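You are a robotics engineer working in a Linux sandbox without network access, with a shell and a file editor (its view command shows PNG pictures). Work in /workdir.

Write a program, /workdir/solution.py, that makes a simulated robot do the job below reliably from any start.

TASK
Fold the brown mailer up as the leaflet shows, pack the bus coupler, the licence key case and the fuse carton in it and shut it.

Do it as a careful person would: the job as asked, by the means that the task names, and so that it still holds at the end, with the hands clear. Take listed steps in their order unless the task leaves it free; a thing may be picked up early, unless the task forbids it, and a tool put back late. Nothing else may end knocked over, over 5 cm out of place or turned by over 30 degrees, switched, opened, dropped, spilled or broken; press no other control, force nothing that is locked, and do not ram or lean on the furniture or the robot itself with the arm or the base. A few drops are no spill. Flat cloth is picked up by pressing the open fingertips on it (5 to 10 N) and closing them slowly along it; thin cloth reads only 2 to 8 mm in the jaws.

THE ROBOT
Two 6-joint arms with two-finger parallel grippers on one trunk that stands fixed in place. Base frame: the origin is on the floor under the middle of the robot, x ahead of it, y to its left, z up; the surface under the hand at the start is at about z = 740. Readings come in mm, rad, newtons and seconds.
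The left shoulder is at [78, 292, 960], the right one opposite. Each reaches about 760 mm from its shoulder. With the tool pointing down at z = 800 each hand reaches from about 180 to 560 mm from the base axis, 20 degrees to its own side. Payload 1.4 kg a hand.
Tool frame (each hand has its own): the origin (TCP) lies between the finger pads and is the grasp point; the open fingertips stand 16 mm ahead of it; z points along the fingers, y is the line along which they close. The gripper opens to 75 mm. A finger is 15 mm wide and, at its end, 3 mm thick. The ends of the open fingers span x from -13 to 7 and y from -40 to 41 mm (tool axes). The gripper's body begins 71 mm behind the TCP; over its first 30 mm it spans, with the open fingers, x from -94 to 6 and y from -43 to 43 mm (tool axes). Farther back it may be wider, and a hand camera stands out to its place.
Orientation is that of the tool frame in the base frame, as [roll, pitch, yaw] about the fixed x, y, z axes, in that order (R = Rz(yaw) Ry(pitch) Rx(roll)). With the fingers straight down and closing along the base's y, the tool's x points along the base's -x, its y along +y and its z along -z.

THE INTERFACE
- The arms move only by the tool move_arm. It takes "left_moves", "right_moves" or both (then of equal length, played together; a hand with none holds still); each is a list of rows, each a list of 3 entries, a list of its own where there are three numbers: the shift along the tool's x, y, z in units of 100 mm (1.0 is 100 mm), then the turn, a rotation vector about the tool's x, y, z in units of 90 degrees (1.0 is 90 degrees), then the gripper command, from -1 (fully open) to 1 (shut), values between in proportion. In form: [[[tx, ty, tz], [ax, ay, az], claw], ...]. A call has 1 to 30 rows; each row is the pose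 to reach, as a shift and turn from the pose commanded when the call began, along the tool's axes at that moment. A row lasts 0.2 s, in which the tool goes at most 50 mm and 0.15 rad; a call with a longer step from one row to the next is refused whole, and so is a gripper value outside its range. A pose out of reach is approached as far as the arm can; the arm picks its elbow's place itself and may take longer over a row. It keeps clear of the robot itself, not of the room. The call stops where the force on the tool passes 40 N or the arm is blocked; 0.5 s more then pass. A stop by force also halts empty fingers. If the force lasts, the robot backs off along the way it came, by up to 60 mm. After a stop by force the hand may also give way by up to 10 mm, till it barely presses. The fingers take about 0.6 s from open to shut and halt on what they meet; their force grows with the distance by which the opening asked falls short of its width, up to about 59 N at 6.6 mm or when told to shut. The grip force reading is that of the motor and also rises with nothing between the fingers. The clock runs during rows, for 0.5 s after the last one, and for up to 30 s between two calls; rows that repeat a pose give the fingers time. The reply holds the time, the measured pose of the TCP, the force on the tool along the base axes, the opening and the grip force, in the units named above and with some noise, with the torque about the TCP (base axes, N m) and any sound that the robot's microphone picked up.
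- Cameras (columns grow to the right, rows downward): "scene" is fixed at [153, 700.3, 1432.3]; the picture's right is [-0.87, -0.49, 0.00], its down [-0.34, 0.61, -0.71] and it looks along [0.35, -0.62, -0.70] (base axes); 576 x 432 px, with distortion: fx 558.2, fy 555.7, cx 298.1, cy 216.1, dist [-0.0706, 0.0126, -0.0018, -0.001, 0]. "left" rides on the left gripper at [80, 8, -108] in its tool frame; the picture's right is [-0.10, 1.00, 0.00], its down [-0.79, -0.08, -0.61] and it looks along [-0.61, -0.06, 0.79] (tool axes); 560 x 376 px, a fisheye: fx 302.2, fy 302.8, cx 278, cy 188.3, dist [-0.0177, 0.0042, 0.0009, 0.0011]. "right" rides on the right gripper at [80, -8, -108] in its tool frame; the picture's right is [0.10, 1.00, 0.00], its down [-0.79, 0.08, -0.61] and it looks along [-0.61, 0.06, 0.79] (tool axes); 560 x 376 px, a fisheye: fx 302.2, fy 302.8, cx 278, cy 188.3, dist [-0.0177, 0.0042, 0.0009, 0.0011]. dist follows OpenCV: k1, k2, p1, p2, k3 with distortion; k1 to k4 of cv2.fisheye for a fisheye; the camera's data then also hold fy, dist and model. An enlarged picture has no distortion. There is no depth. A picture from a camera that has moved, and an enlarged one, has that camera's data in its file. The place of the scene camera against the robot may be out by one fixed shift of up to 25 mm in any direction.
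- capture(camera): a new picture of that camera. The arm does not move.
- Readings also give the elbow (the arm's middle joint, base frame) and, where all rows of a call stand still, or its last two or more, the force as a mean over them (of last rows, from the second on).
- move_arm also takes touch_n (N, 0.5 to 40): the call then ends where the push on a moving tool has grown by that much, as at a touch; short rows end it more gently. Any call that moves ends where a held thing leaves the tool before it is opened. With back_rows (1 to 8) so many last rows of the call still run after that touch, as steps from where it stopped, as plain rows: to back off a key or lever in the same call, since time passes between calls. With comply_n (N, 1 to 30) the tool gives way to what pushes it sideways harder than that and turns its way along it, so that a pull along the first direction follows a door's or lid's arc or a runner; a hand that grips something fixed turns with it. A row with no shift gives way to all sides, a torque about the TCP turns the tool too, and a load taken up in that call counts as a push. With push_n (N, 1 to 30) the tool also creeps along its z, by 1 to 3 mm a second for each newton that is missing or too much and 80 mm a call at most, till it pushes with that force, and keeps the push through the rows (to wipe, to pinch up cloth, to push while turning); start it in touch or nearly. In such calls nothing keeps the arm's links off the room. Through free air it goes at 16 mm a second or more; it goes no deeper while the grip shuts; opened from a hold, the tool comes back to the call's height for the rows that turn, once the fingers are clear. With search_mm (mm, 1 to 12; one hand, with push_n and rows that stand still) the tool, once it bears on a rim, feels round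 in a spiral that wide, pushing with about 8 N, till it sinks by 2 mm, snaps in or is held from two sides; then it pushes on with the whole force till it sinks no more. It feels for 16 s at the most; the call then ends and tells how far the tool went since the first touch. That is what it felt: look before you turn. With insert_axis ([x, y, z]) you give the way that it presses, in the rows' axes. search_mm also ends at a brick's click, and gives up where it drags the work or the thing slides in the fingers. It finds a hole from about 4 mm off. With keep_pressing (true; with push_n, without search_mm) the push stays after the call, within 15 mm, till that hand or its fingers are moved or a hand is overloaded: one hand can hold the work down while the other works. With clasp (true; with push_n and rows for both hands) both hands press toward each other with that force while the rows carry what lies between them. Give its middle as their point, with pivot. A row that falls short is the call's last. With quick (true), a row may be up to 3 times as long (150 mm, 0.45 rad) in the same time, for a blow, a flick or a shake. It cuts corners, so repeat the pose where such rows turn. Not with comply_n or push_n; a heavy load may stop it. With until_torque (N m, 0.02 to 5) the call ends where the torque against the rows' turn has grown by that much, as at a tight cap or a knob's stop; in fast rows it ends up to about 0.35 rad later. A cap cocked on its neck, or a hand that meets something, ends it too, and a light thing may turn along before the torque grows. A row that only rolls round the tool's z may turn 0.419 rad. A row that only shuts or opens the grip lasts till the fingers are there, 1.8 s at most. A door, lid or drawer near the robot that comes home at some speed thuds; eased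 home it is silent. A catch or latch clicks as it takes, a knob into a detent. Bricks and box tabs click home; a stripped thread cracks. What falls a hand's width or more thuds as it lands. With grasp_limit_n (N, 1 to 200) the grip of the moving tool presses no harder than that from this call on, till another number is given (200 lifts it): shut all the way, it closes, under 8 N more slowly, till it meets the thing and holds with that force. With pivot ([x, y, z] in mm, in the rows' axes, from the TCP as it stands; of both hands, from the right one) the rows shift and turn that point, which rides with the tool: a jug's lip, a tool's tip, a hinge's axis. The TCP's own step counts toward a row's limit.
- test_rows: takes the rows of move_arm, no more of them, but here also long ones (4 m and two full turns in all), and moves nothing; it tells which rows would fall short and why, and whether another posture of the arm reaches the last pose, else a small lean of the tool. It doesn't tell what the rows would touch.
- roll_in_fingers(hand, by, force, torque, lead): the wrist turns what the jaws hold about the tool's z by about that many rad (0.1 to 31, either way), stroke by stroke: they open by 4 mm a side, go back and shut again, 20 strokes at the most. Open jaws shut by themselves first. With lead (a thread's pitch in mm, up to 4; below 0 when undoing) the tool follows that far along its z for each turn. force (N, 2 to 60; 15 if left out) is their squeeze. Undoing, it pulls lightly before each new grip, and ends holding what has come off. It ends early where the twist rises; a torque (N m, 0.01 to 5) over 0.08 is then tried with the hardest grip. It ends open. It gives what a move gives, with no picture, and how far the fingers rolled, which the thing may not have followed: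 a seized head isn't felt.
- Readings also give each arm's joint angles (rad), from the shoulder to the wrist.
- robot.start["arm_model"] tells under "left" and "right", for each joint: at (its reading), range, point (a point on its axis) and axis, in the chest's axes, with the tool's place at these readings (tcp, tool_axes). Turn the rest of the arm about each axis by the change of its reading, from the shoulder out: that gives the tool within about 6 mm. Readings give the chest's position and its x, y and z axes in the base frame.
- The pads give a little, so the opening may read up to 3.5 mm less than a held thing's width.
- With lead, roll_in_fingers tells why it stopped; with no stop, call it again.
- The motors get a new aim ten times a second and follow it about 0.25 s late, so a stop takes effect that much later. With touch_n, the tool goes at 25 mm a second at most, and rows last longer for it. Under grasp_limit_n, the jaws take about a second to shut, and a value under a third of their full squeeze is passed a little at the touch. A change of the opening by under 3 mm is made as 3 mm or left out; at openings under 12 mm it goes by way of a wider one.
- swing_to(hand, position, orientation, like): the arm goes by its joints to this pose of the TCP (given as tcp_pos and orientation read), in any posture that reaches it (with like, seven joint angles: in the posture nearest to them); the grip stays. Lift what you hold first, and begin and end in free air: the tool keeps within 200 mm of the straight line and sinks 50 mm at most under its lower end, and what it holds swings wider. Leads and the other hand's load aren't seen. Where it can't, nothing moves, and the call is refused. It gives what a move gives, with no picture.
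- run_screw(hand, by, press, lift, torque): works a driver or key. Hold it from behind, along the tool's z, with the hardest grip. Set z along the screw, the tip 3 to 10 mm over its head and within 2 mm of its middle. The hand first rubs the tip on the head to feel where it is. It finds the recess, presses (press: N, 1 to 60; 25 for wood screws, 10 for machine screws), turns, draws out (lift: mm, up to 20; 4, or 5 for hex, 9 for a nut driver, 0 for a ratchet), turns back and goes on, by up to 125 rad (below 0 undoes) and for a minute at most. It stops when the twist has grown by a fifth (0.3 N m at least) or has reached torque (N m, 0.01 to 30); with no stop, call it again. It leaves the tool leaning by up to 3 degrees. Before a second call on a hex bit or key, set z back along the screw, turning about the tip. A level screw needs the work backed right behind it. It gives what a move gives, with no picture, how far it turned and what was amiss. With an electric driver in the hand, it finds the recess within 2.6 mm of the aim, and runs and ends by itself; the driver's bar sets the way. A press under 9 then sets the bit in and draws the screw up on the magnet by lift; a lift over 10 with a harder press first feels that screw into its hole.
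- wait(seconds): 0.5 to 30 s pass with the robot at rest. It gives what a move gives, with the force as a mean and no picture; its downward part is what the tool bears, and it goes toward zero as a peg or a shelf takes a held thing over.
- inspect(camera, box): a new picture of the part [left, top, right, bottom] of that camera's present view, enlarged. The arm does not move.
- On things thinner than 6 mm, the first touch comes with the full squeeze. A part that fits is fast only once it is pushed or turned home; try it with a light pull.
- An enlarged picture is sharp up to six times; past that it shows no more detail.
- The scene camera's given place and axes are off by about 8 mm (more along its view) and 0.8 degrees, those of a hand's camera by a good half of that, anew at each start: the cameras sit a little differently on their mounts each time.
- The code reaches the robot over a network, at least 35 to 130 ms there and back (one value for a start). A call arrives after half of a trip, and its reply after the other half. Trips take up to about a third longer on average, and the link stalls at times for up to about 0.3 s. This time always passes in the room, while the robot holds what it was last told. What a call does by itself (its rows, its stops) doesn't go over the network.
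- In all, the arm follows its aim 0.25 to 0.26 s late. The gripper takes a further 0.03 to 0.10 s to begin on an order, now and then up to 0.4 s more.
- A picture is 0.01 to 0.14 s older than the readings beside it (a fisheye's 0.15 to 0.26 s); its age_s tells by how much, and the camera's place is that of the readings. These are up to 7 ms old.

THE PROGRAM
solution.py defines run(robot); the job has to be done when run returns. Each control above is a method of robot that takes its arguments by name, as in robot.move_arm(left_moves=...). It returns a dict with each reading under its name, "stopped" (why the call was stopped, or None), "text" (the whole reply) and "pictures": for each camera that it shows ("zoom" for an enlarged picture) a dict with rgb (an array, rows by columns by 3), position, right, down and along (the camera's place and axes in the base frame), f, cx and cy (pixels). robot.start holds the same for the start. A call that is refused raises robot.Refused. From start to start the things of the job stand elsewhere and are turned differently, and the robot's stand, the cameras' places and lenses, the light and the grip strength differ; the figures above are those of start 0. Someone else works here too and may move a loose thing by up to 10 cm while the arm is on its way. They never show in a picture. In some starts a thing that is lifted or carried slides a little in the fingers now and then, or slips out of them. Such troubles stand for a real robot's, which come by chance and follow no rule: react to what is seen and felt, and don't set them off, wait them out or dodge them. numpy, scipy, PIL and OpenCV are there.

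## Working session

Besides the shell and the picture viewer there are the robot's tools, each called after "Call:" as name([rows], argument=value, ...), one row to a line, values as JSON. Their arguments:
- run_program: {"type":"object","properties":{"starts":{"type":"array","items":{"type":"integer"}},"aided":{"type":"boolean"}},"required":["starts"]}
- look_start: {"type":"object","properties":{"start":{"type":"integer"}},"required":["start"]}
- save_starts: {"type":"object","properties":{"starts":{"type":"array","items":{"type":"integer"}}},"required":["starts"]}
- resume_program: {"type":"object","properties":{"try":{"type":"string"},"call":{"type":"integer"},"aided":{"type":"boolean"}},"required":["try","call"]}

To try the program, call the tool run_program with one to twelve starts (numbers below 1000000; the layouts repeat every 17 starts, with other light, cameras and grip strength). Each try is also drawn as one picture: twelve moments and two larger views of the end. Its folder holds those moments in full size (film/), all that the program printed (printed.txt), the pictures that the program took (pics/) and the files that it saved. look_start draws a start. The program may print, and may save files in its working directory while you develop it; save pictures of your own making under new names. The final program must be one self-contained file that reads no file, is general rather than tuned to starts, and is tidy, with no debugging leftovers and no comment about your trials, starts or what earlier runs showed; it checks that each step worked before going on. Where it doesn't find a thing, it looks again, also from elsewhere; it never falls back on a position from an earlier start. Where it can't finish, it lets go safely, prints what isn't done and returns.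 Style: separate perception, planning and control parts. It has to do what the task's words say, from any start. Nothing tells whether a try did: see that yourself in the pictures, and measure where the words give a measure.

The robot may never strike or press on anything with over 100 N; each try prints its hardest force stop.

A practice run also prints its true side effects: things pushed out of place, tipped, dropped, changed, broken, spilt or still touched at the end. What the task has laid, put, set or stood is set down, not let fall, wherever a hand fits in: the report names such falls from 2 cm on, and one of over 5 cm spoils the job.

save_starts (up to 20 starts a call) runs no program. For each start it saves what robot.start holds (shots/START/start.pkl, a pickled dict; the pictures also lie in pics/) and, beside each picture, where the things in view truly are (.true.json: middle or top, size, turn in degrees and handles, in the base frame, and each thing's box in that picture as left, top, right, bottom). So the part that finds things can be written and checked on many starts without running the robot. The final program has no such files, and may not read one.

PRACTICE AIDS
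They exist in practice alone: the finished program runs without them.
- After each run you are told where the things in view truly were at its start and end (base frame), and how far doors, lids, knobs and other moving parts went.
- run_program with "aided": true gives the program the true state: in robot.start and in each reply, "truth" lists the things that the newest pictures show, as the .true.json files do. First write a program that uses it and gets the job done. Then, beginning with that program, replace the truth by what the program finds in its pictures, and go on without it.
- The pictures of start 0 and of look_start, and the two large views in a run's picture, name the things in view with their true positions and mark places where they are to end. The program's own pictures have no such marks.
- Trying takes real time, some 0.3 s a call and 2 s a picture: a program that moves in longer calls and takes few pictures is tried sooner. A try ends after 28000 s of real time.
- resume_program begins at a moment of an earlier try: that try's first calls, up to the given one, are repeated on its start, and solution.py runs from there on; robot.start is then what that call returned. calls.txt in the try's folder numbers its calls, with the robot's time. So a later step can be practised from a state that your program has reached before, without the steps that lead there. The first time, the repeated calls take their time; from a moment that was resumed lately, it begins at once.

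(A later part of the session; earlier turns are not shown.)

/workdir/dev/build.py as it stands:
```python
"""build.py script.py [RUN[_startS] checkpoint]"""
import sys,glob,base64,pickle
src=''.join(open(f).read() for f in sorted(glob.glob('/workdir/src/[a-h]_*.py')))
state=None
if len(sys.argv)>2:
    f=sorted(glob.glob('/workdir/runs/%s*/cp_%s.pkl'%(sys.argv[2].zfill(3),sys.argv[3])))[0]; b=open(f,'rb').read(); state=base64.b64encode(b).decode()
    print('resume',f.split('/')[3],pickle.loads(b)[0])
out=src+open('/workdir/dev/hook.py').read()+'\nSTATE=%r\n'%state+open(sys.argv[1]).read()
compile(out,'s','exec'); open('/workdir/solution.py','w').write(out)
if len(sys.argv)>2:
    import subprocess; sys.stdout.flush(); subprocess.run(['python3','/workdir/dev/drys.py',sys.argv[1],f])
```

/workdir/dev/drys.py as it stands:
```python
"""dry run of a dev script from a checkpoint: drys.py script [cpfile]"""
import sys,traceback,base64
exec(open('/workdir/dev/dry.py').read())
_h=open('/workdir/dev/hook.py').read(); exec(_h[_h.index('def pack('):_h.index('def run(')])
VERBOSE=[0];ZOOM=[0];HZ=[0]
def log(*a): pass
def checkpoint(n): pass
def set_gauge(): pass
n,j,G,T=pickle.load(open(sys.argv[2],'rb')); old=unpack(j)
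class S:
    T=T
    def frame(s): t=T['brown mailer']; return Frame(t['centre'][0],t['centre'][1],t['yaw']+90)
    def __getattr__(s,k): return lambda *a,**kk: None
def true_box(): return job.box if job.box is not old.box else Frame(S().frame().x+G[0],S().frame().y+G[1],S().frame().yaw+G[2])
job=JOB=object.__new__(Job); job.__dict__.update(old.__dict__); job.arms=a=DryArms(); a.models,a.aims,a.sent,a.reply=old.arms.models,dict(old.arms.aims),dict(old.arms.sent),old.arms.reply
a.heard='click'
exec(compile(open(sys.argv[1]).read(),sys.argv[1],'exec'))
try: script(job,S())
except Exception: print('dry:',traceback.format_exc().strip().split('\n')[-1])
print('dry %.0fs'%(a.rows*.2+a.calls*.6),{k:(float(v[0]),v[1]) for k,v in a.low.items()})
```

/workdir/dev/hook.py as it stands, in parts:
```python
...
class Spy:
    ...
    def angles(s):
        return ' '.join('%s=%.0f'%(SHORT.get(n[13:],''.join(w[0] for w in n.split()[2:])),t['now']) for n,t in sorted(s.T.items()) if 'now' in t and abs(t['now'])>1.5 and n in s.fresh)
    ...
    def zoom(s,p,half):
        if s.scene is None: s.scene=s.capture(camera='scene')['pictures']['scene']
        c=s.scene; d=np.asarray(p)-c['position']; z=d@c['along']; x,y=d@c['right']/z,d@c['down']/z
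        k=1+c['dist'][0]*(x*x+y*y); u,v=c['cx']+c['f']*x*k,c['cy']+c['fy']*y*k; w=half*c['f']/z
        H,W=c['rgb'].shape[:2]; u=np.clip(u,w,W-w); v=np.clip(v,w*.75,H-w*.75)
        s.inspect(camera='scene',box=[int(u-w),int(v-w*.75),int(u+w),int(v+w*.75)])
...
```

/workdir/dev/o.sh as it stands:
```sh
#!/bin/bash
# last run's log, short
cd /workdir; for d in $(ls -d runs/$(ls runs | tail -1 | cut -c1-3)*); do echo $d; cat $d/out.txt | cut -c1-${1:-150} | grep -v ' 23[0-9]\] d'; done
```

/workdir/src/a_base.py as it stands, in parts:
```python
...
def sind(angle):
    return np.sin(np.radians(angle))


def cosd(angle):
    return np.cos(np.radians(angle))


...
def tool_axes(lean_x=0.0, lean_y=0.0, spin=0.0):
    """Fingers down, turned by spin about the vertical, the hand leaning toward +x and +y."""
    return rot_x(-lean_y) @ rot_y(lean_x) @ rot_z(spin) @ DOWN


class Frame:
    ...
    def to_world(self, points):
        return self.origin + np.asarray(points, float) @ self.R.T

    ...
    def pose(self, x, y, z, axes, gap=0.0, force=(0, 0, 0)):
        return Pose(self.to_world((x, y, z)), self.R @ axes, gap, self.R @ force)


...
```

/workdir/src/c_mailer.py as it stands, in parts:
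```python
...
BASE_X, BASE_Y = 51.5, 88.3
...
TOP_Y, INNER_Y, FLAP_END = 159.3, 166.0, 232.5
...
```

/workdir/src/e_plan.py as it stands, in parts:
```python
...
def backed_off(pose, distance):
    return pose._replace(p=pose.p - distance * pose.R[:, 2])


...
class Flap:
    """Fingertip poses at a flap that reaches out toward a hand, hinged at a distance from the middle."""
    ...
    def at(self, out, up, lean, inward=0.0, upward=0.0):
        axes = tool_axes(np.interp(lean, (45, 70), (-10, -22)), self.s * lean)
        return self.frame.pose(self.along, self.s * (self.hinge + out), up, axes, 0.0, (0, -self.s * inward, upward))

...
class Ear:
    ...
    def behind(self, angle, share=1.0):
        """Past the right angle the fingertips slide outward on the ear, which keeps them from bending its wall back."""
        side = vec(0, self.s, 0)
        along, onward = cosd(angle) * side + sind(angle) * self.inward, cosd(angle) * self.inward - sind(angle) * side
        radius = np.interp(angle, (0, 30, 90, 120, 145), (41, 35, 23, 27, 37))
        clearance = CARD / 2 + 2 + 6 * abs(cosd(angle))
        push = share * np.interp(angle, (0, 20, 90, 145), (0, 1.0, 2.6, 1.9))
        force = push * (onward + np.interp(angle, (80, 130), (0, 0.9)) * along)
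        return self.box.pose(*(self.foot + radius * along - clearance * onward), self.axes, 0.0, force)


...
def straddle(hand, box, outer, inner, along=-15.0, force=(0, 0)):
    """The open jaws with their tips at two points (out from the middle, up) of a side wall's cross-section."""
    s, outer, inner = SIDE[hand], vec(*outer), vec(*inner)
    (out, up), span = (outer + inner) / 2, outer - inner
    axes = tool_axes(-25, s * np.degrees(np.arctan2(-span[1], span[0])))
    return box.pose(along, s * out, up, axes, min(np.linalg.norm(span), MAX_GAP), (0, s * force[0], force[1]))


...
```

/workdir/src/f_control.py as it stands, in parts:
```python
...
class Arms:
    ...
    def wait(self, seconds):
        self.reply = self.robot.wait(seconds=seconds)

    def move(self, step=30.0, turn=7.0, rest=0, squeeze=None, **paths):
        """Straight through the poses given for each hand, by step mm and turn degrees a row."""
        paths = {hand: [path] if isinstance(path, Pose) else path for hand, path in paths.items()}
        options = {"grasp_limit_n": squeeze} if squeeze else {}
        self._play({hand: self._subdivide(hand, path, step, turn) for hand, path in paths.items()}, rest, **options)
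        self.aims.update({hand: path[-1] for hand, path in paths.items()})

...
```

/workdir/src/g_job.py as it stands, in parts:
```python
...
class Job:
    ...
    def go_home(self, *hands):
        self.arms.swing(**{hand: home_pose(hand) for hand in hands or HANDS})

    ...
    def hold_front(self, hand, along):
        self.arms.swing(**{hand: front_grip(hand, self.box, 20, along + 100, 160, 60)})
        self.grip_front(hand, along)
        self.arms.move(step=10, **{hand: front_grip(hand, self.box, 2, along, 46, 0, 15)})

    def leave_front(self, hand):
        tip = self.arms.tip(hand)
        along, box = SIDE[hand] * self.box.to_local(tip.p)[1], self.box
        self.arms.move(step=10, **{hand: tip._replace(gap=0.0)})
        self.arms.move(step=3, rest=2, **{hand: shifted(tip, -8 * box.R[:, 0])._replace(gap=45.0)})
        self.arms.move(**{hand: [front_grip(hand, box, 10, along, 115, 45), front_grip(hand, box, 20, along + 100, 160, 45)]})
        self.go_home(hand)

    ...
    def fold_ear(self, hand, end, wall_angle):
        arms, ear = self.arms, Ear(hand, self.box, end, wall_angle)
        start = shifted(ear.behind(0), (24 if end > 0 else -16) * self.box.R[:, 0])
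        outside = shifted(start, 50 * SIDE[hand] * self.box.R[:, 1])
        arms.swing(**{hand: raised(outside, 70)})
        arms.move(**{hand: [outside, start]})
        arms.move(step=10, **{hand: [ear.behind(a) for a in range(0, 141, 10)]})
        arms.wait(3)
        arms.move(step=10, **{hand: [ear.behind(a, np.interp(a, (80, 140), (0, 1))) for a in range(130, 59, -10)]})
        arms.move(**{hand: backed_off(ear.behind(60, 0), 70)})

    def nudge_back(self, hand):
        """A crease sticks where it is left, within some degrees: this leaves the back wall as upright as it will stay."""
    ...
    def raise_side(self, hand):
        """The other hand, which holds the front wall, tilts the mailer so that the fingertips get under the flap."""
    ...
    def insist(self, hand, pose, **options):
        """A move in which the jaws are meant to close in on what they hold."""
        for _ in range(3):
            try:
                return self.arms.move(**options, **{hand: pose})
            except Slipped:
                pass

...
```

Call:
resume_program(try="060_start4", call=190, aided=true)

```text
start 4: the program ran to its end; ended at 467 s after 18 calls; force stops 0; side effects: parcel box front is still touched; parcel box left inner is still touched; picture: runs/063_start4/film.png
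truly, at the start (base frame, mm): brown mailer middle [416.0, 20.0, 741.0], turned -101.0 degrees; bus coupler middle [386.0, -275.0, 748.0], turned 7.0 degrees; brown mailer inside top [420.0, 19.0, 743.0], turned -101.0 degrees; licence key case middle [608.0, -228.0, 748.0], turned -155.0 degrees; fuse carton middle [596.0, 397.0, 748.0], turned 22.0 degrees; brown mailer right front ear middle [311.0, -70.0, 741.0], turned to -0.0 degrees (shut 90.0, open 0.0); brown mailer right wall top middle [385.0, -140.0, 741.0], turned to -0.0 degrees (shut 90.0, open 0.0); brown mailer right inner wall middle [378.0, -177.0, 741.0], turned to -0.0 degrees (shut 90.0, open 0.0); brown mailer right outer wall middle [392.0, -102.0, 741.0], turned to -0.0 degrees (shut 90.0, open 0.0); brown mailer left front ear middle [353.0, 142.0, 741.0], turned to -0.0 degrees (shut 90.0, open 0.0); brown mailer front wall middle [331.0, 36.0, 741.0], turned to 0.0 degrees (shut 90.0, open 0.0); brown mailer right back ear middle [479.0, -102.0, 741.0], turned to 0.0 degrees (shut 90.0, open 0.0); brown mailer left outer wall middle [440.0, 141.0, 741.0], turned to -0.0 degrees (shut 90.0, open 0.0); brown mailer left wall top middle [447.0, 180.0, 741.0], turned to -0.0 degrees (shut 90.0, open 0.0); brown mailer back wall middle [502.0, 3.0, 741.0], turned to -0.0 degrees (shut 90.0, open 0.0); brown mailer left inner wall middle [454.0, 217.0, 741.0], turned to -0.0 degrees (shut 90.0, open 0.0)
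truly, at the end (base frame, mm): brown mailer middle [409.0, -6.0, 742.0], turned -91.0 degrees; bus coupler middle [386.0, -275.0, 748.0], turned 7.0 degrees; brown mailer inside top [413.0, -6.0, 743.0], turned -91.0 degrees; licence key case middle [608.0, -228.0, 748.0], turned -155.0 degrees; fuse carton middle [596.0, 397.0, 748.0], turned 22.0 degrees; brown mailer left front ear middle [380.0, 80.0, 777.0], turned to 89.4 degrees (shut 90.0, open 0.0); brown mailer left outer wall middle [410.0, 83.0, 777.0], turned to 89.4 degrees (shut 90.0, open 0.0); brown mailer left inner wall middle [410.0, 71.0, 781.0], turned to 99.6 degrees (shut 90.0, open 0.0); brown mailer right front ear middle [377.0, -95.0, 777.0], turned to 77.4 degrees (shut 90.0, open 0.0); brown mailer left wall top middle [410.0, 80.0, 814.0], turned to 71.7 degrees (shut 90.0, open 0.0); brown mailer front wall middle [356.0, -5.0, 777.0], turned to 87.3 degrees (shut 90.0, open 0.0); brown mailer left back ear middle [445.0, 79.0, 779.0], turned to 89.3 degrees (shut 90.0, open 0.0); brown mailer right back ear middle [444.0, -96.0, 779.0], turned to 76.7 degrees (shut 90.0, open 0.0); brown mailer right outer wall middle [408.0, -130.0, 742.0], turned to 0.7 degrees (shut 90.0, open 0.0); brown mailer back wall middle [467.0, -6.0, 777.0], turned to 79.2 degrees (shut 90.0, open 0.0); brown mailer right wall top middle [408.0, -169.0, 742.0], turned to 0.2 degrees (shut 90.0, open 0.0)
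truly, parts that move: brown mailer right front ear turns from 90 (shut) to 0 (open) degrees: -0 at the start, -0 to 77.5 on the way, 77.4 at the end; brown mailer right wall top turns from 90 (shut) to 0 (open) degrees: -0 at the start, -0.1 to 0.2 on the way, 0.2 at the end; brown mailer right inner wall turns from 90 (shut) to 0 (open) degrees: -0 at the start, -0.1 to -0 on the way, -0.1 at the end; brown mailer right outer wall turns from 90 (shut) to 0 (open) degrees: -0 at the start, -0 to 7.7 on the way, 0.7 at the end; brown mailer left front ear turns from 90 (shut) to 0 (open) degrees: -0 at the start, -0 to 90 on the way, 89.4 at the end; brown mailer front wall turns from 90 (shut) to 0 (open) degrees: 0 at the start, 0 to 87.9 on the way, 87.3 at the end; brown mailer right back ear turns from 90 (shut) to 0 (open) degrees: 0 at the start, 0 to 76.8 on the way, 76.7 at the end; brown mailer left outer wall turns from 90 (shut) to 0 (open) degrees: -0 at the start, -0 to 90.3 on the way, 89.4 at the end
```

```bash
cd /workdir; dev/o.sh 170
```

```text
runs/063_start4
191 l [-25 272  80] d[0 0 0] F[ 0.  -0.2 -0.1] | B=86 F=88 lfe=77 rbe=77 rfe=78 | [4 0 2] 1
192 r [-54 -57  53] d[ 0 -2 -2] F[-0.1  0.   0.6] g0/3 | B=84 F=88 lfe=77 rbe=77 rfe=78 row=8 | [ 4 -2 13] 1 tilt 8
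193 l [-25 252  12] d[ 0 -1  2] F[-0.4 -0.   0. ] | B=84 F=88 rbe=77 rfe=78 row=8 | [ 5 -2 13] 1 tilt 8
194 l [-25 208  10] d[0 0 0] F[-1.1  0.6 -0.3] | B=84 F=88 rbe=77 rfe=78 row=8 | [ 5 -2 13] 1 tilt 8
195 r [-55 -53  45] d[-1 -4 -1] F[  0.3   1.4 -15.5] g0/3 | B=84 F=88 lfe=77 liw=3 low=7 lwt=4 rbe=77 rfe=78 | [ 7 -4  2] 1
196 l [-26  93 115] d[-1  0  1] F[ 0.7 -2.2 -0.7] | B=78 F=87 lbe=87 lfe=88 liw=6 low=83 lwt=7 rbe=77 rfe=78 | [ 7 -4  2] 1
== checkpoint up call 196 t=452 (402.1, -2.4, -0.6 deg) (409.0, -6.0, 0.0 deg) B=78 F=87 lbe=87 lfe=88 liw=6 low=83 lwt=7 rbe=77 rfe=78
197 l [-19  74  83] d[-4 -2  6] F[ 1.3 -3.3 -2.1] g73/73 | B=78 F=87 lbe=90 lfe=90 liw=13 low=90 lwt=21 rbe=77 rfe=78 | [ 7 -4  1] -0
198 l [-19  65  71] d[-4 -2 -1] F[ 0.1 -1.  -1.6] g70/70 | B=78 F=87 lbe=90 lfe=90 liw=13 low=90 lwt=53 rbe=77 rfe=78 | [ 7 -4  1] -0
199 l [-17  62  63] d[-2 -1  1] F[ 0.3 -0.4 -2.5] g64/66 | B=78 F=87 lbe=90 lfe=90 liw=28 low=90 lwt=62 rbe=77 rfe=78 | [ 7 -4  1] -0
200 l [-16  63  57] d[-1  0  1] F[ 0.5 -0.  -3. ] g60/60 | B=79 F=87 lbe=90 lfe=90 liw=41 low=90 lwt=63 rbe=77 rfe=78 | [ 7 -4  1] -0
201 l [-15  63  53] d[ 0 -1  3] F[ 1.1 -0.6 -4.2] g54/54 | B=79 F=87 lbe=90 lfe=90 liw=52 low=90 lwt=63 rbe=77 rfe=78 | [ 7 -4  1] -0
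202 l [-15  64  45] d[ 0 -3  3] F[ 0.6  0.2 -3.3] g48/48 | B=79 F=87 lbe=89 lfe=89 liw=65 low=88 lwt=64 rbe=77 rfe=78 | [ 7 -4  1] -0
203 l [-15  67  37] d[ 0 -4  1] F[ 0.1  0.6 -2.2] g41/41 | B=79 F=88 lbe=89 lfe=89 liw=66 low=88 lwt=76 rbe=77 rfe=78 | [ 7 -4  1] -0
204 l [-16  72  29] d[-1 -3  0] F[ 0.1  0.8 -2.5] g33/33 | B=79 F=88 lbe=89 lfe=89 liw=82 low=89 lwt=74 rbe=77 rfe=78 | [ 7 -4  2] -0
205 l [-19  75  18] d[-4 -3 -4] F[-0.1  1.  -0.9] g25/26 | B=79 F=88 lbe=89 lfe=89 liw=92 low=89 lwt=73 rbe=77 rfe=77 | [ 7 -4  2] -0
206 l [-18  79  16] d[-3 -3  1] F[ 1.1  0.1 -4.5] g19/17 | B=79 F=87 lbe=89 lfe=89 liw=100 low=89 lwt=73 rbe=77 rfe=77 | [ 7 -4  1] -0
```

```bash
cd /workdir; cat > dev/s2.py <<'EOF'
def script(job,spy):
    arms=job.arms; hand='left'; VERBOSE[0]=True; job.box=true_box()
    flap = Flap(hand, job.box, BASE_Y, FLAP_END - BASE_Y, 2 * BASE_X, along=-15)
    def over(a,r,f,lean): return flap.at(-r*sind(a)+4*cosd(a),72.5+r*cosd(a)+4*sind(a),lean,f*cosd(a),-f*sind(a))
    arms.move(step=8,left=over(0,22,1,66))
    for a,f,l in ((30,2.5,60),(60,3.5,50),(80,4.5,42),(100,5,35),(115,6,30)):
        arms.move(step=6,left=over(a,21,f,l))
    arms.wait(4)
    arms.move(step=6,left=[over(90,22,2,35),over(60,25,0,40),over(30,45,0,40)])
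    checkpoint('top')
    path = [((100, 80), (50, 125), (0, 0)),((93, 52), (38, 92), (-2, -1.5)), ((92, 48), (34, 76), (-1, -2)), 
                ((91, 45), (38, 56), (0, -2)), ((91, 36), (50, 36), (0, -2)), ((91,30),(58,28),(0,-3)),((91, 22), (66, 22), (0, -3)),((91, 15), (73, 15), (0, -3))]
    for *p,f in path: arms.move(step=8, turn=5, left=straddle(hand, job.box, *p, force=f))
    job.insist(hand,straddle(hand, job.box,(91, 15), (79, 15),force=(0,-2)),rest=3)
    job.insist(hand,straddle(hand, job.box,(91, 8), (79, 8),force=(2,-4)),rest=3)
    spy.zoom(job.box.to_world((0,60,50)),110)
EOF
cd dev; python3 build.py s2.py 063 up
```

```text
resume 063_start4 196
dry 27s {}
```

Call:
resume_program(try="063_start4", call=196, aided=true)

```text
start 4: the program ran to its end; ended at 481 s after 20 calls; force stops 0; side effects: parcel box front is still touched; parcel box left inner is still touched; picture: runs/064_start4/film.png
truly, at the start (base frame, mm): brown mailer middle [416.0, 20.0, 741.0], turned -101.0 degrees; bus coupler middle [386.0, -275.0, 748.0], turned 7.0 degrees; brown mailer inside top [420.0, 19.0, 743.0], turned -101.0 degrees; licence key case middle [608.0, -228.0, 748.0], turned -155.0 degrees; fuse carton middle [596.0, 397.0, 748.0], turned 22.0 degrees; brown mailer right front ear middle [311.0, -70.0, 741.0], turned to -0.0 degrees (shut 90.0, open 0.0); brown mailer right wall top middle [385.0, -140.0, 741.0], turned to -0.0 degrees (shut 90.0, open 0.0); brown mailer right inner wall middle [378.0, -177.0, 741.0], turned to -0.0 degrees (shut 90.0, open 0.0); brown mailer right outer wall middle [392.0, -102.0, 741.0], turned to -0.0 degrees (shut 90.0, open 0.0); brown mailer left front ear middle [353.0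, 142.0, 741.0], turned to -0.0 degrees (shut 90.0, open 0.0); brown mailer front wall middle [331.0, 36.0, 741.0], turned to 0.0 degrees (shut 90.0, open 0.0); brown mailer right back ear middle [479.0, -102.0, 741.0], turned to 0.0 degrees (shut 90.0, open 0.0); brown mailer left outer wall middle [440.0, 141.0, 741.0], turned to -0.0 degrees (shut 90.0, open 0.0); brown mailer left wall top middle [447.0, 180.0, 741.0], turned to -0.0 degrees (shut 90.0, open 0.0); brown mailer back wall middle [502.0, 3.0, 741.0], turned to -0.0 degrees (shut 90.0, open 0.0); brown mailer left inner wall middle [454.0, 217.0, 741.0], turned to -0.0 degrees (shut 90.0, open 0.0)
truly, at the end (base frame, mm): brown mailer middle [409.0, -6.0, 742.0], turned -91.0 degrees; bus coupler middle [386.0, -275.0, 748.0], turned 7.0 degrees; brown mailer inside top [413.0, -7.0, 743.0], turned -91.0 degrees; licence key case middle [608.0, -228.0, 748.0], turned -155.0 degrees; fuse carton middle [596.0, 397.0, 748.0], turned 22.0 degrees; brown mailer left front ear middle [380.0, 79.0, 777.0], turned to 89.8 degrees (shut 90.0, open 0.0); brown mailer left outer wall middle [411.0, 82.0, 777.0], turned to 90.3 degrees (shut 90.0, open 0.0); brown mailer left inner wall middle [411.0, 75.0, 781.0], turned to 117.4 degrees (shut 90.0, open 0.0); brown mailer right front ear middle [377.0, -96.0, 777.0], turned to 77.4 degrees (shut 90.0, open 0.0); brown mailer left wall top middle [411.0, 78.0, 814.0], turned to 62.3 degrees (shut 90.0, open 0.0); brown mailer front wall middle [356.0, -6.0, 777.0], turned to 87.3 degrees (shut 90.0, open 0.0); brown mailer left back ear middle [446.0, 78.0, 779.0], turned to 89.9 degrees (shut 90.0, open 0.0); brown mailer right back ear middle [444.0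, -97.0, 779.0], turned to 76.7 degrees (shut 90.0, open 0.0); brown mailer right outer wall middle [408.0, -130.0, 742.0], turned to 0.6 degrees (shut 90.0, open 0.0); brown mailer back wall middle [468.0, -7.0, 777.0], turned to 79.0 degrees (shut 90.0, open 0.0); brown mailer right wall top middle [407.0, -169.0, 742.0], turned to 0.2 degrees (shut 90.0, open 0.0)
truly, parts that move: brown mailer right front ear turns from 90 (shut) to 0 (open) degrees: -0 at the start, -0 to 77.5 on the way, 77.4 at the end; brown mailer right wall top turns from 90 (shut) to 0 (open) degrees: -0 at the start, -0.1 to 0.2 on the way, 0.2 at the end; brown mailer right inner wall turns from 90 (shut) to 0 (open) degrees: -0 at the start, -0.1 to -0 on the way, -0.1 at the end; brown mailer right outer wall turns from 90 (shut) to 0 (open) degrees: -0 at the start, -0 to 7.7 on the way, 0.6 at the end; brown mailer left front ear turns from 90 (shut) to 0 (open) degrees: -0 at the start, -0 to 92.4 on the way, 89.8 at the end; brown mailer front wall turns from 90 (shut) to 0 (open) degrees: 0 at the start, 0 to 87.9 on the way, 87.3 at the end; brown mailer right back ear turns from 90 (shut) to 0 (open) degrees: 0 at the start, 0 to 76.8 on the way, 76.7 at the end; brown mailer left outer wall turns from 90 (shut) to 0 (open) degrees: -0 at the start, -0 to 90.5 on the way, 90.3 at the end
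```

```bash
cd /workdir; dev/o.sh 170
```

```text
runs/064_start4
197 l [-16  92  97] d[-1  0  2] F[ 0.3 -1.5 -0.7] | B=78 F=87 lbe=89 lfe=89 liw=4 low=87 lwt=5 rbe=77 rfe=78 | [4 0 2] -0
198 l [-15  85  89] d[ 0  4 -3] F[ 0.1 -3.9 -1.6] | B=78 F=87 lbe=90 lfe=90 liw=6 low=90 lwt=10 rbe=77 rfe=78 | [4 0 1] -0
199 l [-13  87  78] d[ 2 15 -8] F[ 0.5 -7.4 -4.6] | B=78 F=87 lbe=90 lfe=90 liw=2 low=90 lwt=10 rbe=77 rfe=78 | [4 0 1] -0
200 l [-13  86  78] d[ 2 18 -3] F[ 1.1 -8.5 -8.9] | B=78 F=87 lbe=90 lfe=91 liw=2 low=90 lwt=10 rbe=77 rfe=78 | [4 0 1] -0
201 l [-12  87  77] d[ 3 20  4] F[  1.3  -7.9 -12.4] | B=78 F=87 lbe=91 lfe=92 liw=2 low=90 lwt=10 rbe=77 rfe=78 | [4 0 1] -0
202 l [-12  88  76] d[ 3 20  9] F[  1.6  -6.6 -15. ] | B=78 F=87 lbe=91 lfe=92 liw=2 low=90 lwt=9 rbe=77 rfe=78 | [4 0 1] -0
204 l [-11  78 107] d[ 4  9 -6] F[-0.6 -1.8  0.7] | F=88 lbe=90 lfe=90 liw=8 low=90 lwt=10 rbe=77 rfe=77 | [ 4 -1  2] -0
== checkpoint top call 204 t=468 (405.1, -6.4, -0.6 deg) (409.0, -7.0, -1.0 deg) F=88 lbe=90 lfe=90 liw=8 low=90 lwt=10 rbe=77 rfe=77
205 l [-12  77 103] d[3 2 1] F[ 0.6 -1.5 -0.9] g67/67 | B=78 F=88 lbe=90 lfe=90 liw=14 low=90 lwt=24 rbe=77 rfe=77 | [ 4 -1  2] -0
206 l [-11  62  81] d[ 4 -4  9] F[ 1.4 -3.8 -4.6] g68/67 | B=78 F=88 lbe=90 lfe=90 liw=13 low=90 lwt=52 rbe=77 rfe=77 | [ 4 -1  1] -0
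207 l [-11  61  65] d[ 4 -2  3] F[-0.5 -0.5 -2. ] g64/64 | B=78 F=88 lbe=90 lfe=90 liw=27 low=90 lwt=62 rbe=77 rfe=77 | [ 4 -1  1] -0
208 l [-12  64  54] d[3 0 4] F[ 0.4 -0.5 -3.7] g54/54 | B=78 F=88 lbe=90 lfe=90 liw=50 low=90 lwt=63 rbe=77 rfe=77 | [ 4 -1  1] -0
209 l [-13  70  39] d[ 2 -1  3] F[-0.1  0.1 -3. ] g41/41 | B=79 F=88 lbe=90 lfe=90 liw=78 low=90 lwt=62 rbe=77 rfe=77 | [ 4 -1  1] -0
210 l [-16  74  27] d[-1  0 -2] F[-0.4  0.3 -1.8] g33/32 | B=79 F=88 lbe=89 lfe=89 liw=94 low=89 lwt=64 rbe=77 rfe=77 | [ 4 -1  1] -0
211 l [-19  79  17] d[-4  0 -5] F[-0.8  0.3 -0.4] g25/24 | B=79 F=88 lbe=89 lfe=89 liw=104 low=89 lwt=63 rbe=77 rfe=77 | [ 4 -1  2] -0
212 l [-20  81  13] d[-5 -1 -2] F[ 0.3  0.3 -2.8] g18/19 | B=79 F=87 lbe=89 lfe=89 liw=110 low=90 lwt=62 rbe=77 rfe=77 | [ 4 -1  2] -0
213 l [-18  84  12] d[-3 -1 -3] F[ 0.   0.2 -0.9] g12/12 | B=79 F=87 lbe=90 lfe=90 liw=115 low=90 lwt=62 rbe=77 rfe=77 | [ 5 -1  1] -0
214 l [-18  88   9] d[-3  3  1] F[ 0.8  1.4 -5.7] g12/12 | B=79 F=87 lbe=90 lfe=90 liw=117 low=90 lwt=62 rbe=77 rfe=77 | [4 0 2] -0
```

```bash
cd /workdir
python3 - <<'EOF'
s=open('src/e_plan.py').read()
s=s.replace('''        push = share * np.interp(angle, (0, 20, 90, 145), (0, 1.0, 2.6, 1.9))
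        force = push * (onward + np.interp(angle, (80, 130), (0, 0.9)) * along)''','''        push = share * np.interp(angle, (0, 20, 90, 135, 150), (0, 1.0, 2.6, 2.2, 5.5))
        force = push * (onward + np.interp(angle, (80, 130, 150), (0, 0.8, 0.45)) * along)''')
open('src/e_plan.py','w').write(s)
s=open('src/g_job.py').read()
s=s.replace('''range(0, 141, 10)]})
        arms.wait(3)
        arms.move(step=10, **{hand: [ear.behind(a, np.interp(a, (80, 140), (0, 1))) for a in range(130, 59, -10)]})''','''range(0, 151, 10)]})
        arms.wait(6)
        arms.move(step=8, **{hand: [ear.behind(a, np.interp(a, (85, 145), (0, 1))) for a in range(140, 59, -10)]})''')
open('src/g_job.py','w').write(s)
EOF
cat > dev/s2.py <<'EOF'
def script(job,spy):
    VERBOSE[0]=True
    job.fold_ear('right',1,75); job.fold_ear('right',-1,88); VERBOSE[0]=False; job.go_home('right'); log(spy.angles())
    job.leave_front('left'); job.box=true_box(); checkpoint('rears')
    job.hold_front('right',50); job.box=true_box(); VERBOSE[0]=True
    job.fold_ear('left',1,72); job.fold_ear('left',-1,88); job.box=true_box(); job.nudge_back('left'); job.go_home('left'); job.box=true_box();checkpoint('ears')
    job.raise_side('left'); job.box=true_box(); checkpoint('up'); hand='left'; arms=job.arms
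    path = [((93, 45), (60, 110), (-2, -1)), ((92, 47), (42, 96), (-2, -1.5)), ((92, 48), (34, 76), (-1, -2)),
                ((91, 45), (38, 56), (0, -2)), ((91, 36), (50, 36), (0, -2)), ((91,30),(58,28),(0,-3)),((91, 22), (66, 22), (0, -3)),((91, 15), (73, 15), (0, -3))]
    for *p,f in path: arms.move(step=8, turn=5, left=straddle(hand, job.box, *p, force=f))
    job.insist(hand,straddle(hand, job.box,(91, 15), (79, 15),force=(0,-2)),rest=3)
    job.insist(hand,straddle(hand, job.box,(91, 8), (79, 8),force=(2,-4)),rest=3)
EOF
cd dev; python3 build.py s2.py 058 ahead
```

```text
resume 058_start4 152
dry 137s {}
```

Call:
resume_program(try="058_start4", call=152, aided=true)

```text
start 4: the program ran to its end; ended at 482 s after 52 calls; force stops 0; side effects: parcel box front is still touched; parcel box left side is still touched; parcel box left inner is still touched; picture: runs/065_start4/film.png
truly, at the start (base frame, mm): brown mailer middle [416.0, 20.0, 741.0], turned -101.0 degrees; bus coupler middle [386.0, -275.0, 748.0], turned 7.0 degrees; brown mailer inside top [420.0, 19.0, 743.0], turned -101.0 degrees; licence key case middle [608.0, -228.0, 748.0], turned -155.0 degrees; fuse carton middle [596.0, 397.0, 748.0], turned 22.0 degrees; brown mailer right front ear middle [311.0, -70.0, 741.0], turned to -0.0 degrees (shut 90.0, open 0.0); brown mailer right wall top middle [385.0, -140.0, 741.0], turned to -0.0 degrees (shut 90.0, open 0.0); brown mailer right inner wall middle [378.0, -177.0, 741.0], turned to -0.0 degrees (shut 90.0, open 0.0); brown mailer right outer wall middle [392.0, -102.0, 741.0], turned to -0.0 degrees (shut 90.0, open 0.0); brown mailer left front ear middle [353.0, 142.0, 741.0], turned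 to -0.0 degrees (shut 90.0, open 0.0); brown mailer front wall middle [331.0, 36.0, 741.0], turned to 0.0 degrees (shut 90.0, open 0.0); brown mailer right back ear middle [479.0, -102.0, 741.0], turned to 0.0 degrees (shut 90.0, open 0.0); brown mailer left outer wall middle [440.0, 141.0, 741.0], turned to -0.0 degrees (shut 90.0, open 0.0); brown mailer left wall top middle [447.0, 180.0, 741.0], turned to -0.0 degrees (shut 90.0, open 0.0); brown mailer back wall middle [502.0, 3.0, 741.0], turned to -0.0 degrees (shut 90.0, open 0.0); brown mailer left inner wall middle [454.0, 217.0, 741.0], turned to -0.0 degrees (shut 90.0, open 0.0)
truly, at the end (base frame, mm): brown mailer middle [410.0, -4.0, 742.0], turned -91.0 degrees; bus coupler middle [386.0, -275.0, 748.0], turned 7.0 degrees; brown mailer inside top [414.0, -4.0, 743.0], turned -91.0 degrees; licence key case middle [608.0, -228.0, 748.0], turned -155.0 degrees; fuse carton middle [596.0, 397.0, 748.0], turned 22.0 degrees; brown mailer left front ear middle [380.0, 80.0, 777.0], turned to 93.1 degrees (shut 90.0, open 0.0); brown mailer left inner wall middle [411.0, 72.0, 781.0], turned to 98.9 degrees (shut 90.0, open 0.0); brown mailer left outer wall middle [411.0, 84.0, 778.0], turned to 90.4 degrees (shut 90.0, open 0.0); brown mailer left wall top middle [411.0, 80.0, 814.0], turned to 72.8 degrees (shut 90.0, open 0.0); brown mailer right front ear middle [378.0, -84.0, 777.0], turned to 101.8 degrees (shut 90.0, open 0.0); brown mailer left back ear middle [443.0, 80.0, 779.0], turned to 90.6 degrees (shut 90.0, open 0.0); brown mailer front wall middle [356.0, -3.0, 777.0], turned to 87.3 degrees (shut 90.0, open 0.0); brown mailer right back ear middle [441.0, -90.0, 778.0], turned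 to 88.8 degrees (shut 90.0, open 0.0); brown mailer right outer wall middle [408.0, -128.0, 742.0], turned to 0.7 degrees (shut 90.0, open 0.0); brown mailer back wall middle [465.0, -5.0, 777.0], turned to 84.2 degrees (shut 90.0, open 0.0); brown mailer left lid wing middle [476.0, 98.0, 862.0], turned to -0.8 degrees (shut 90.0, open 0.0)
truly, parts that move: brown mailer right front ear turns from 90 (shut) to 0 (open) degrees: -0 at the start, -1.3 to 172 on the way, 101.8 at the end; brown mailer right wall top turns from 90 (shut) to 0 (open) degrees: -0 at the start, -0.1 to 0.2 on the way, 0.2 at the end; brown mailer right inner wall turns from 90 (shut) to 0 (open) degrees: -0 at the start, -0.1 to -0 on the way, -0.1 at the end; brown mailer right outer wall turns from 90 (shut) to 0 (open) degrees: -0 at the start, -0 to 7.2 on the way, 0.7 at the end; brown mailer left front ear turns from 90 (shut) to 0 (open) degrees: -0 at the start, -1.3 to 172 on the way, 93.1 at the end; brown mailer front wall turns from 90 (shut) to 0 (open) degrees: 0 at the start, 0 to 87.8 on the way, 87.3 at the end; brown mailer right back ear turns from 90 (shut) to 0 (open) degrees: 0 at the start, -10 to 151.1 on the way, 88.8 at the end; brown mailer left outer wall turns from 90 (shut) to 0 (open) degrees: -0 at the start, -0 to 90.6 on the way, 90.4 at the end
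```

```bash
cd /workdir; dev/o.sh 170 | grep -v ' F\[.*\] d\[\|^xx' | awk '!/ (8[0-9]|5[0-9]|6[0-9])\] d/ || /liw|low/'
```

```text
runs/065_start4
154 r [  90 -128   15] d[ 1 -2  3] F[ 1.1  1.8 -0.7] | B=78 F=88 rbe=-10 | [4 0 1] 1
155 r [ 36 -50  34] d[ 6  8 13] F[ 2.   2.5 -0.9] | B=65 F=88 rbe=151 | [4 0 1] 1
157 r [  33 -106   19] d[-1 -1 -1] F[ 0.2  0.5 -0.2] | B=65 F=88 lbe=-10 rbe=89 | [4 0 1] 1
160 r [ -77 -126   17] d[1 0 3] F[ 0.9  2.5 -2. ] | B=65 F=88 lbe=-10 rbe=89 | [4 0 1] 1
161 r [-43 -46  21] d[-17  12   5] F[-1.4  0.6  0.3] | B=65 F=88 lbe=-10 rbe=89 rfe=172 | [4 0 1] 1
163 r [ -30 -105   13] d[ 0  0 -2] F[ 0.2 -0.7  1. ] | B=65 F=88 lbe=-10 rbe=89 rfe=102 | [4 0 1] -0
B=65 F=88 lbe=-10 rbe=89 rfe=102
== checkpoint rears call 169 t=393 (401.1, -1.4, -0.6 deg) (405.0, -1.0, 0.0 deg) rfe=102
175 l [ 90 127  19] d[2 1 7] F[ 1.6 -2.5 -1.8] | B=67 F=88 lbe=-10 rbe=89 rfe=102 | [4 0 2] 1
176 l [38 51 36] d[ 7 -7 13] F[ 2.5 -3.4 -1.2] | B=64 F=88 lbe=147 rbe=89 rfe=102 | [4 0 1] 1
178 l [ 34 105  19] d[-1 -1 -2] F[-0.3  0.8  1.3] | B=64 F=88 lbe=86 rbe=89 rfe=102 | [4 0 2] 1
181 l [-78 125  16] d[ 0 -1  2] F[-0.2  0.1 -0.5] | B=64 F=88 lbe=86 rbe=89 rfe=102 | [4 0 2] 1
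182 l [-42  46  22] d[-16 -11   7] F[-1.2 -1.9 -0.7] | B=64 F=88 lbe=86 lfe=172 rbe=89 rfe=102 | [ 4 -1  2] 1
184 l [-30 104  13] d[ 0 -2 -2] F[-0.1  1.7  1.5] | B=64 F=88 lbe=86 lfe=102 rbe=89 rfe=102 | [ 4 -1  2] 1
187 l [89 69 30] d[ 1  7 -6] F[-1.1 -0.8 -0.2] | B=67 F=88 lbe=86 lfe=102 rbe=89 rfe=102 | [ 6 -2  2] -1
188 l [89 61 39] d[ 1 -1  3] F[-0.  -0.1 -0.1] | B=85 F=88 lbe=86 lfe=102 rbe=89 rfe=102 | [ 5 -1  2] -0
== checkpoint ears call 190 t=454 (403.1, -2.4, -1.6 deg) (407.0, -2.0, -1.0 deg) B=85 F=88 lbe=86 lfe=102 rbe=89 rfe=102
193 l [-25 251  11] d[ 0 -1  1] F[-0.1  0.3  0.2] | B=84 F=88 lfe=102 rbe=89 rfe=102 row=7 | [ 4 -1 13] 2 tilt 7
194 l [-24 209  10] d[1 1 0] F[ 0.3 -0.5 -0.2] | B=84 F=88 lfe=102 rbe=89 rfe=102 row=7 | [ 4 -1 13] 2 tilt 7
195 r [-56 -54  45] d[-1 -4 -1] F[  0.2   1.1 -15.2] g0/3 | B=84 F=88 lfe=102 liw=3 low=7 lwt=4 rbe=89 rfe=102 | [ 5 -2  2] 1
196 l [-26  92 116] d[-1  0  2] F[ 0.3 -1.5 -0.8] | B=84 F=88 lbe=88 lfe=102 liw=6 low=83 lwt=7 rbe=89 rfe=102 | [ 5 -2  2] 1
== checkpoint up call 196 t=470 (404.1, -5.4, -1.6 deg) (408.0, -5.0, -1.0 deg) B=84 F=88 lbe=88 lfe=102 liw=6 low=83 lwt=7 rbe=89 rfe=102
197 l [-19  74  84] d[-4 -3  7] F[ 1.6 -3.5 -2.6] g73/73 | B=84 F=87 lbe=93 lfe=102 liw=13 low=91 lwt=24 rbe=89 rfe=102 | [4 1 1] 1
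198 l [-19  65  70] d[-4 -2 -1] F[-0.1 -0.6 -1.2] g70/70 | B=84 F=87 lbe=93 lfe=102 liw=13 low=91 lwt=55 rbe=89 rfe=102 | [4 1 2] 1
199 l [-18  62  61] d[-3 -1 -1] F[ 0.  -0.3 -1.3] g64/66 | B=84 F=87 lbe=92 lfe=102 liw=12 low=90 lwt=80 rbe=89 rfe=102 | [4 1 2] 1
200 l [-16  64  54] d[-1 -1  3] F[ 1.1 -0.4 -4.3] g54/54 | B=84 F=87 lbe=90 lfe=102 liw=18 low=90 lwt=92 rbe=89 rfe=102 | [4 1 1] 1
201 l [-14  70  40] d[1 0 4] F[ 0.8 -0.2 -4.1] g41/39 | B=84 F=87 lbe=91 lfe=96 liw=47 low=90 lwt=92 rbe=89 rfe=102 | [4 1 1] 1
202 l [-16  74  28] d[-1 -1 -1] F[-0.1  0.3 -2.4] g33/33 | B=84 F=87 lbe=90 lfe=94 liw=62 low=90 lwt=93 rbe=89 rfe=102 | [5 1 1] 1
203 l [-15  78  25] d[0 0 3] F[ 0.4 -0.7 -5.1] g25/25 | B=84 F=87 lbe=90 lfe=94 liw=71 low=90 lwt=92 rbe=89 rfe=102 | [5 1 1] 1
204 l [-14  82  27] d[ 1  0 12] F[0. 0. 0.] g18/16 | B=84 F=87 lbe=91 lfe=93 liw=99 low=90 lwt=73 rbe=89 rfe=102 | [6 2 2] 1 stopped in row 1 (left hand): the held thing 
^
  File "solution.py", line 1089, in spy_move
    WANT.update({h:(k[h] if isinstance(k[h],Pose) else k[h][-1]) for h in HANDS if h in k}); return _move(self,*a,**k)
                                                                                                    ~~~~~^^^^^^^^^^^^^
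  File "solution.py", line 706, in move
    self._play({hand: self._subdivide(hand, path, step, turn) for hand, path in paths.items()}, rest, **options)
    ~~~~~~~~~~^^^^^^^^^^^^^^^^^^^^^^^^^^^^^^^^^^^^^^^^^^^^^^^^^^^^^^^^^^^^^^^^^^^^^^^^^^^^^^^^^^^^^^^^^^^^^^^^^^
  File "solution.py", line 1094, in spy_play
    try: _play(self,rows,rest,**o)
         ~~~~~^^^^^^^^^^^^^^^^^^^^
  File "solution.py", line 763, in _play
    raise (Slipped if "left the tool" in reason else Stopped)(reason)
<run_path>.Slipped: stopped in row 1 (left hand): the held thing left the tool; the commanded pose is now the measured one
```

```bash
cd /workdir; cat > dev/s2.py <<'EOF'
def script(job,spy):
    VERBOSE[0]=True; hand='left'; arms=job.arms
    path = [((93, 45), (60, 110), (-2, -1)), ((92, 47), (42, 96), (-2, -1.5)), ((92, 48), (34, 76), (-1, -2)),
                ((91, 45), (38, 56), (0, -2)), ((91, 36), (50, 36), (0, -2)), ((91,30),(62,30),(0,-2))]
    arms.move(step=8, turn=5, left=[straddle(hand, job.box, *p, force=f) for *p,f in path])
    def P(x,z,g,lean,down=0,roll=0,y=85): return job.box.pose(x,y,z,tool_axes(lean,roll),g,(0,0,-down))
    arms.move(step=6,turn=4,left=P(28,30,29,-44,y=77)); checkpoint('half')
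    for g in (22,17,12):
        job.insist(hand,P(28,28,g,-44,y=91-g/2),rest=3)
    for z,d in((20,2),(14,4),(12,8),(12,14),(12,20)):
        job.insist(hand,P(28,z,12,-44,d),step=5,rest=1)
        if 'click' in arms.heard: break
    spy.zoom(job.box.to_world((0,60,50)),110)
EOF
cd dev; python3 build.py s2.py 065 up
```

```text
resume 065_start4 196
dry 13s {}
```

Call:
resume_program(try="065_start4", call=196, aided=true)

```text
start 4: the program ran to its end; ended at 495 s after 13 calls; force stops 0; side effects: parcel box front is still touched; parcel box left side is still touched; parcel box left inner is still touched; parcel box left roll is still touched; picture: runs/066_start4/film.png
truly, at the start (base frame, mm): brown mailer middle [416.0, 20.0, 741.0], turned -101.0 degrees; bus coupler middle [386.0, -275.0, 748.0], turned 7.0 degrees; brown mailer inside top [420.0, 19.0, 743.0], turned -101.0 degrees; licence key case middle [608.0, -228.0, 748.0], turned -155.0 degrees; fuse carton middle [596.0, 397.0, 748.0], turned 22.0 degrees; brown mailer right front ear middle [311.0, -70.0, 741.0], turned to -0.0 degrees (shut 90.0, open 0.0); brown mailer right wall top middle [385.0, -140.0, 741.0], turned to -0.0 degrees (shut 90.0, open 0.0); brown mailer right inner wall middle [378.0, -177.0, 741.0], turned to -0.0 degrees (shut 90.0, open 0.0); brown mailer right outer wall middle [392.0, -102.0, 741.0], turned to -0.0 degrees (shut 90.0, open 0.0); brown mailer left front ear middle [353.0, 142.0, 741.0], turned to -0.0 degrees (shut 90.0, open 0.0); brown mailer front wall middle [331.0, 36.0, 741.0], turned to 0.0 degrees (shut 90.0, open 0.0); brown mailer right back ear middle [479.0, -102.0, 741.0], turned to 0.0 degrees (shut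 90.0, open 0.0); brown mailer left outer wall middle [440.0, 141.0, 741.0], turned to -0.0 degrees (shut 90.0, open 0.0); brown mailer left wall top middle [447.0, 180.0, 741.0], turned to -0.0 degrees (shut 90.0, open 0.0); brown mailer back wall middle [502.0, 3.0, 741.0], turned to -0.0 degrees (shut 90.0, open 0.0); brown mailer left inner wall middle [454.0, 217.0, 741.0], turned to -0.0 degrees (shut 90.0, open 0.0)
truly, at the end (base frame, mm): brown mailer middle [414.0, -7.0, 742.0], turned -92.0 degrees; bus coupler middle [386.0, -275.0, 748.0], turned 7.0 degrees; brown mailer inside top [418.0, -7.0, 743.0], turned -92.0 degrees; licence key case middle [608.0, -228.0, 748.0], turned -155.0 degrees; fuse carton middle [596.0, 397.0, 748.0], turned 22.0 degrees; brown mailer left outer wall middle [417.0, 82.0, 777.0], turned to 89.9 degrees (shut 90.0, open 0.0); brown mailer left inner wall middle [417.0, 75.0, 780.0], turned to 108.8 degrees (shut 90.0, open 0.0); brown mailer left back ear middle [449.0, 77.0, 778.0], turned to 89.5 degrees (shut 90.0, open 0.0); brown mailer left wall top middle [417.0, 79.0, 814.0], turned to 69.7 degrees (shut 90.0, open 0.0); brown mailer left front ear middle [386.0, 80.0, 777.0], turned to 89.5 degrees (shut 90.0, open 0.0); brown mailer right front ear middle [380.0, -86.0, 777.0], turned to 101.8 degrees (shut 90.0, open 0.0); brown mailer front wall middle [360.0, -5.0, 777.0], turned to 86.9 degrees (shut 90.0, open 0.0); brown mailer right back ear middle [443.0, -93.0, 778.0], turned to 88.8 degrees (shut 90.0, open 0.0); brown mailer back wall middle [469.0, -9.0, 777.0], turned to 83.7 degrees (shut 90.0, open 0.0); brown mailer left lid wing middle [483.0, 94.0, 861.0], turned to -0.8 degrees (shut 90.0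, open 0.0); brown mailer right outer wall middle [409.0, -131.0, 742.0], turned to 0.5 degrees (shut 90.0, open 0.0)
truly, parts that move: brown mailer right front ear turns from 90 (shut) to 0 (open) degrees: -0 at the start, -1.3 to 172 on the way, 101.8 at the end; brown mailer right wall top turns from 90 (shut) to 0 (open) degrees: -0 at the start, -0.1 to 0.2 on the way, 0.2 at the end; brown mailer right inner wall turns from 90 (shut) to 0 (open) degrees: -0 at the start, -0.1 to -0 on the way, -0.1 at the end; brown mailer right outer wall turns from 90 (shut) to 0 (open) degrees: -0 at the start, -0 to 7.2 on the way, 0.5 at the end; brown mailer left front ear turns from 90 (shut) to 0 (open) degrees: -0 at the start, -1.3 to 172 on the way, 89.5 at the end; brown mailer front wall turns from 90 (shut) to 0 (open) degrees: 0 at the start, 0 to 87.8 on the way, 86.9 at the end; brown mailer right back ear turns from 90 (shut) to 0 (open) degrees: 0 at the start, -10 to 151.1 on the way, 88.8 at the end; brown mailer left outer wall turns from 90 (shut) to 0 (open) degrees: -0 at the start, -0 to 90.4 on the way, 89.9 at the end
```

```bash
cd /workdir; dev/o.sh 190
```

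```text
runs/066_start4
197 l [-14  75  34] d[ 1 -1  4] F[ 0.7 -0.5 -4.3] g29/29 | B=84 F=87 lbe=90 lfe=94 liw=62 low=90 lwt=92 rbe=89 rfe=102 | [4 1 1] 1
198 l [21 76 26] d[-7 -1 -4] F[ 1.7  0.3 -0.5] g29/29 | B=84 F=87 lbe=90 lfe=92 liw=66 low=90 lwt=93 rbe=89 rfe=102 | [6 1 2] 1
== checkpoint half call 198 t=478 (404.1, -5.4, -1.6 deg) (410.0, -5.0, -1.0 deg) B=84 F=87 lbe=90 lfe=92 liw=66 low=90 lwt=93 rbe=89 rfe=102
199 l [23 79 26] d[-5 -1 -2] F[ 2.3 -0.2 -1.6] g22/22 | B=84 F=87 lbe=91 lfe=93 liw=84 low=90 lwt=83 rbe=89 rfe=102 | [6 0 1] -0
200 l [24 83 28] d[-4  1  0] F[0. 0. 0.] g17/17 | B=84 F=87 lbe=89 lfe=89 liw=98 low=89 lwt=74 rbe=89 rfe=102 | [8 3 3] -0 tilt 1 stopped in row 3 (left hand): the held thing left the tool; 
201 l [25 84 27] d[-3  1 -1] F[ 0.9 -0.  -0.6] g17/17 | B=84 F=87 lbe=89 lfe=89 liw=98 low=89 lwt=74 rbe=89 rfe=102 | [9 2 2] -0
202 l [26 86 26] d[-2  1 -2] F[ 1.2 -0.4 -0.6] g12/11 | B=84 F=87 lbe=90 lfe=90 liw=109 low=90 lwt=69 rbe=89 rfe=102 | [8 1 2] -0
203 l [27 84 23] d[-1 -1  3] F[ 2.4 -0.4 -4.9] g12/11 | B=84 F=87 lbe=90 lfe=90 liw=109 low=90 lwt=70 rbe=89 rfe=102 | [9 0 2] -0
204 l [27 84 22] d[-1 -1  8] F[  5.6  -1.  -11.2] g12/11 | B=84 F=87 lbe=90 lfe=90 liw=109 low=90 lwt=70 rbe=89 rfe=102 | [9 0 2] -0
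205 l [26 84 21] d[-2 -1  9] F[  7.2  -1.5 -16.9] g12/11 | B=84 F=87 lbe=90 lfe=90 liw=109 low=90 lwt=69 rbe=89 rfe=102 | [10 -1  2] -0
206 l [24 85 19] d[-4  0  7] F[  7.1  -1.4 -22.5] g12/11 | B=84 F=87 lbe=90 lfe=90 liw=109 low=90 lwt=70 rbe=89 rfe=102 | [10 -1  2] -0
207 l [19 87 12] d[-9  2  0] F[  5.2  -1.  -26. ] g12/11 | B=84 F=87 lbe=90 lfe=90 liw=109 low=90 lwt=70 rbe=89 rfe=102 | [10 -1  2] -0
```

```bash
cd /workdir; cat > dev/s2.py <<'EOF'
def script(job,spy):
    VERBOSE[0]=True; hand='left'; arms=job.arms
    def P(x,z,g,lean,down=0,roll=0,y=85): return job.box.pose(x,y,z,tool_axes(lean,roll),g,(0,0,-down))
    job.insist(hand,P(28,30,0,-44,roll=-2),squeeze=10,rest=6); log(arms.reply['left_grip_force'])
    for z,d in((20,2),(14,4),(12,8),(12,14),(12,20)):
        job.insist(hand,P(28,z,0,-44,d,roll=-2),step=5,rest=1)
        if 'click' in arms.heard: break
    spy.zoom(job.box.to_world((0,60,50)),110)
    tip=arms.tip(hand)
    arms.move(step=10, **{hand: tip._replace(gap=0.0)})
    arms.move(rest=2, **{hand: tip._replace(gap=30.0)})
    arms.move(**{hand: backed_off(tip._replace(gap=30.0),110)})
EOF
cd dev; python3 build.py s2.py 066 half
```

```text
resume 066_start4 198
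dry 7s {}
```

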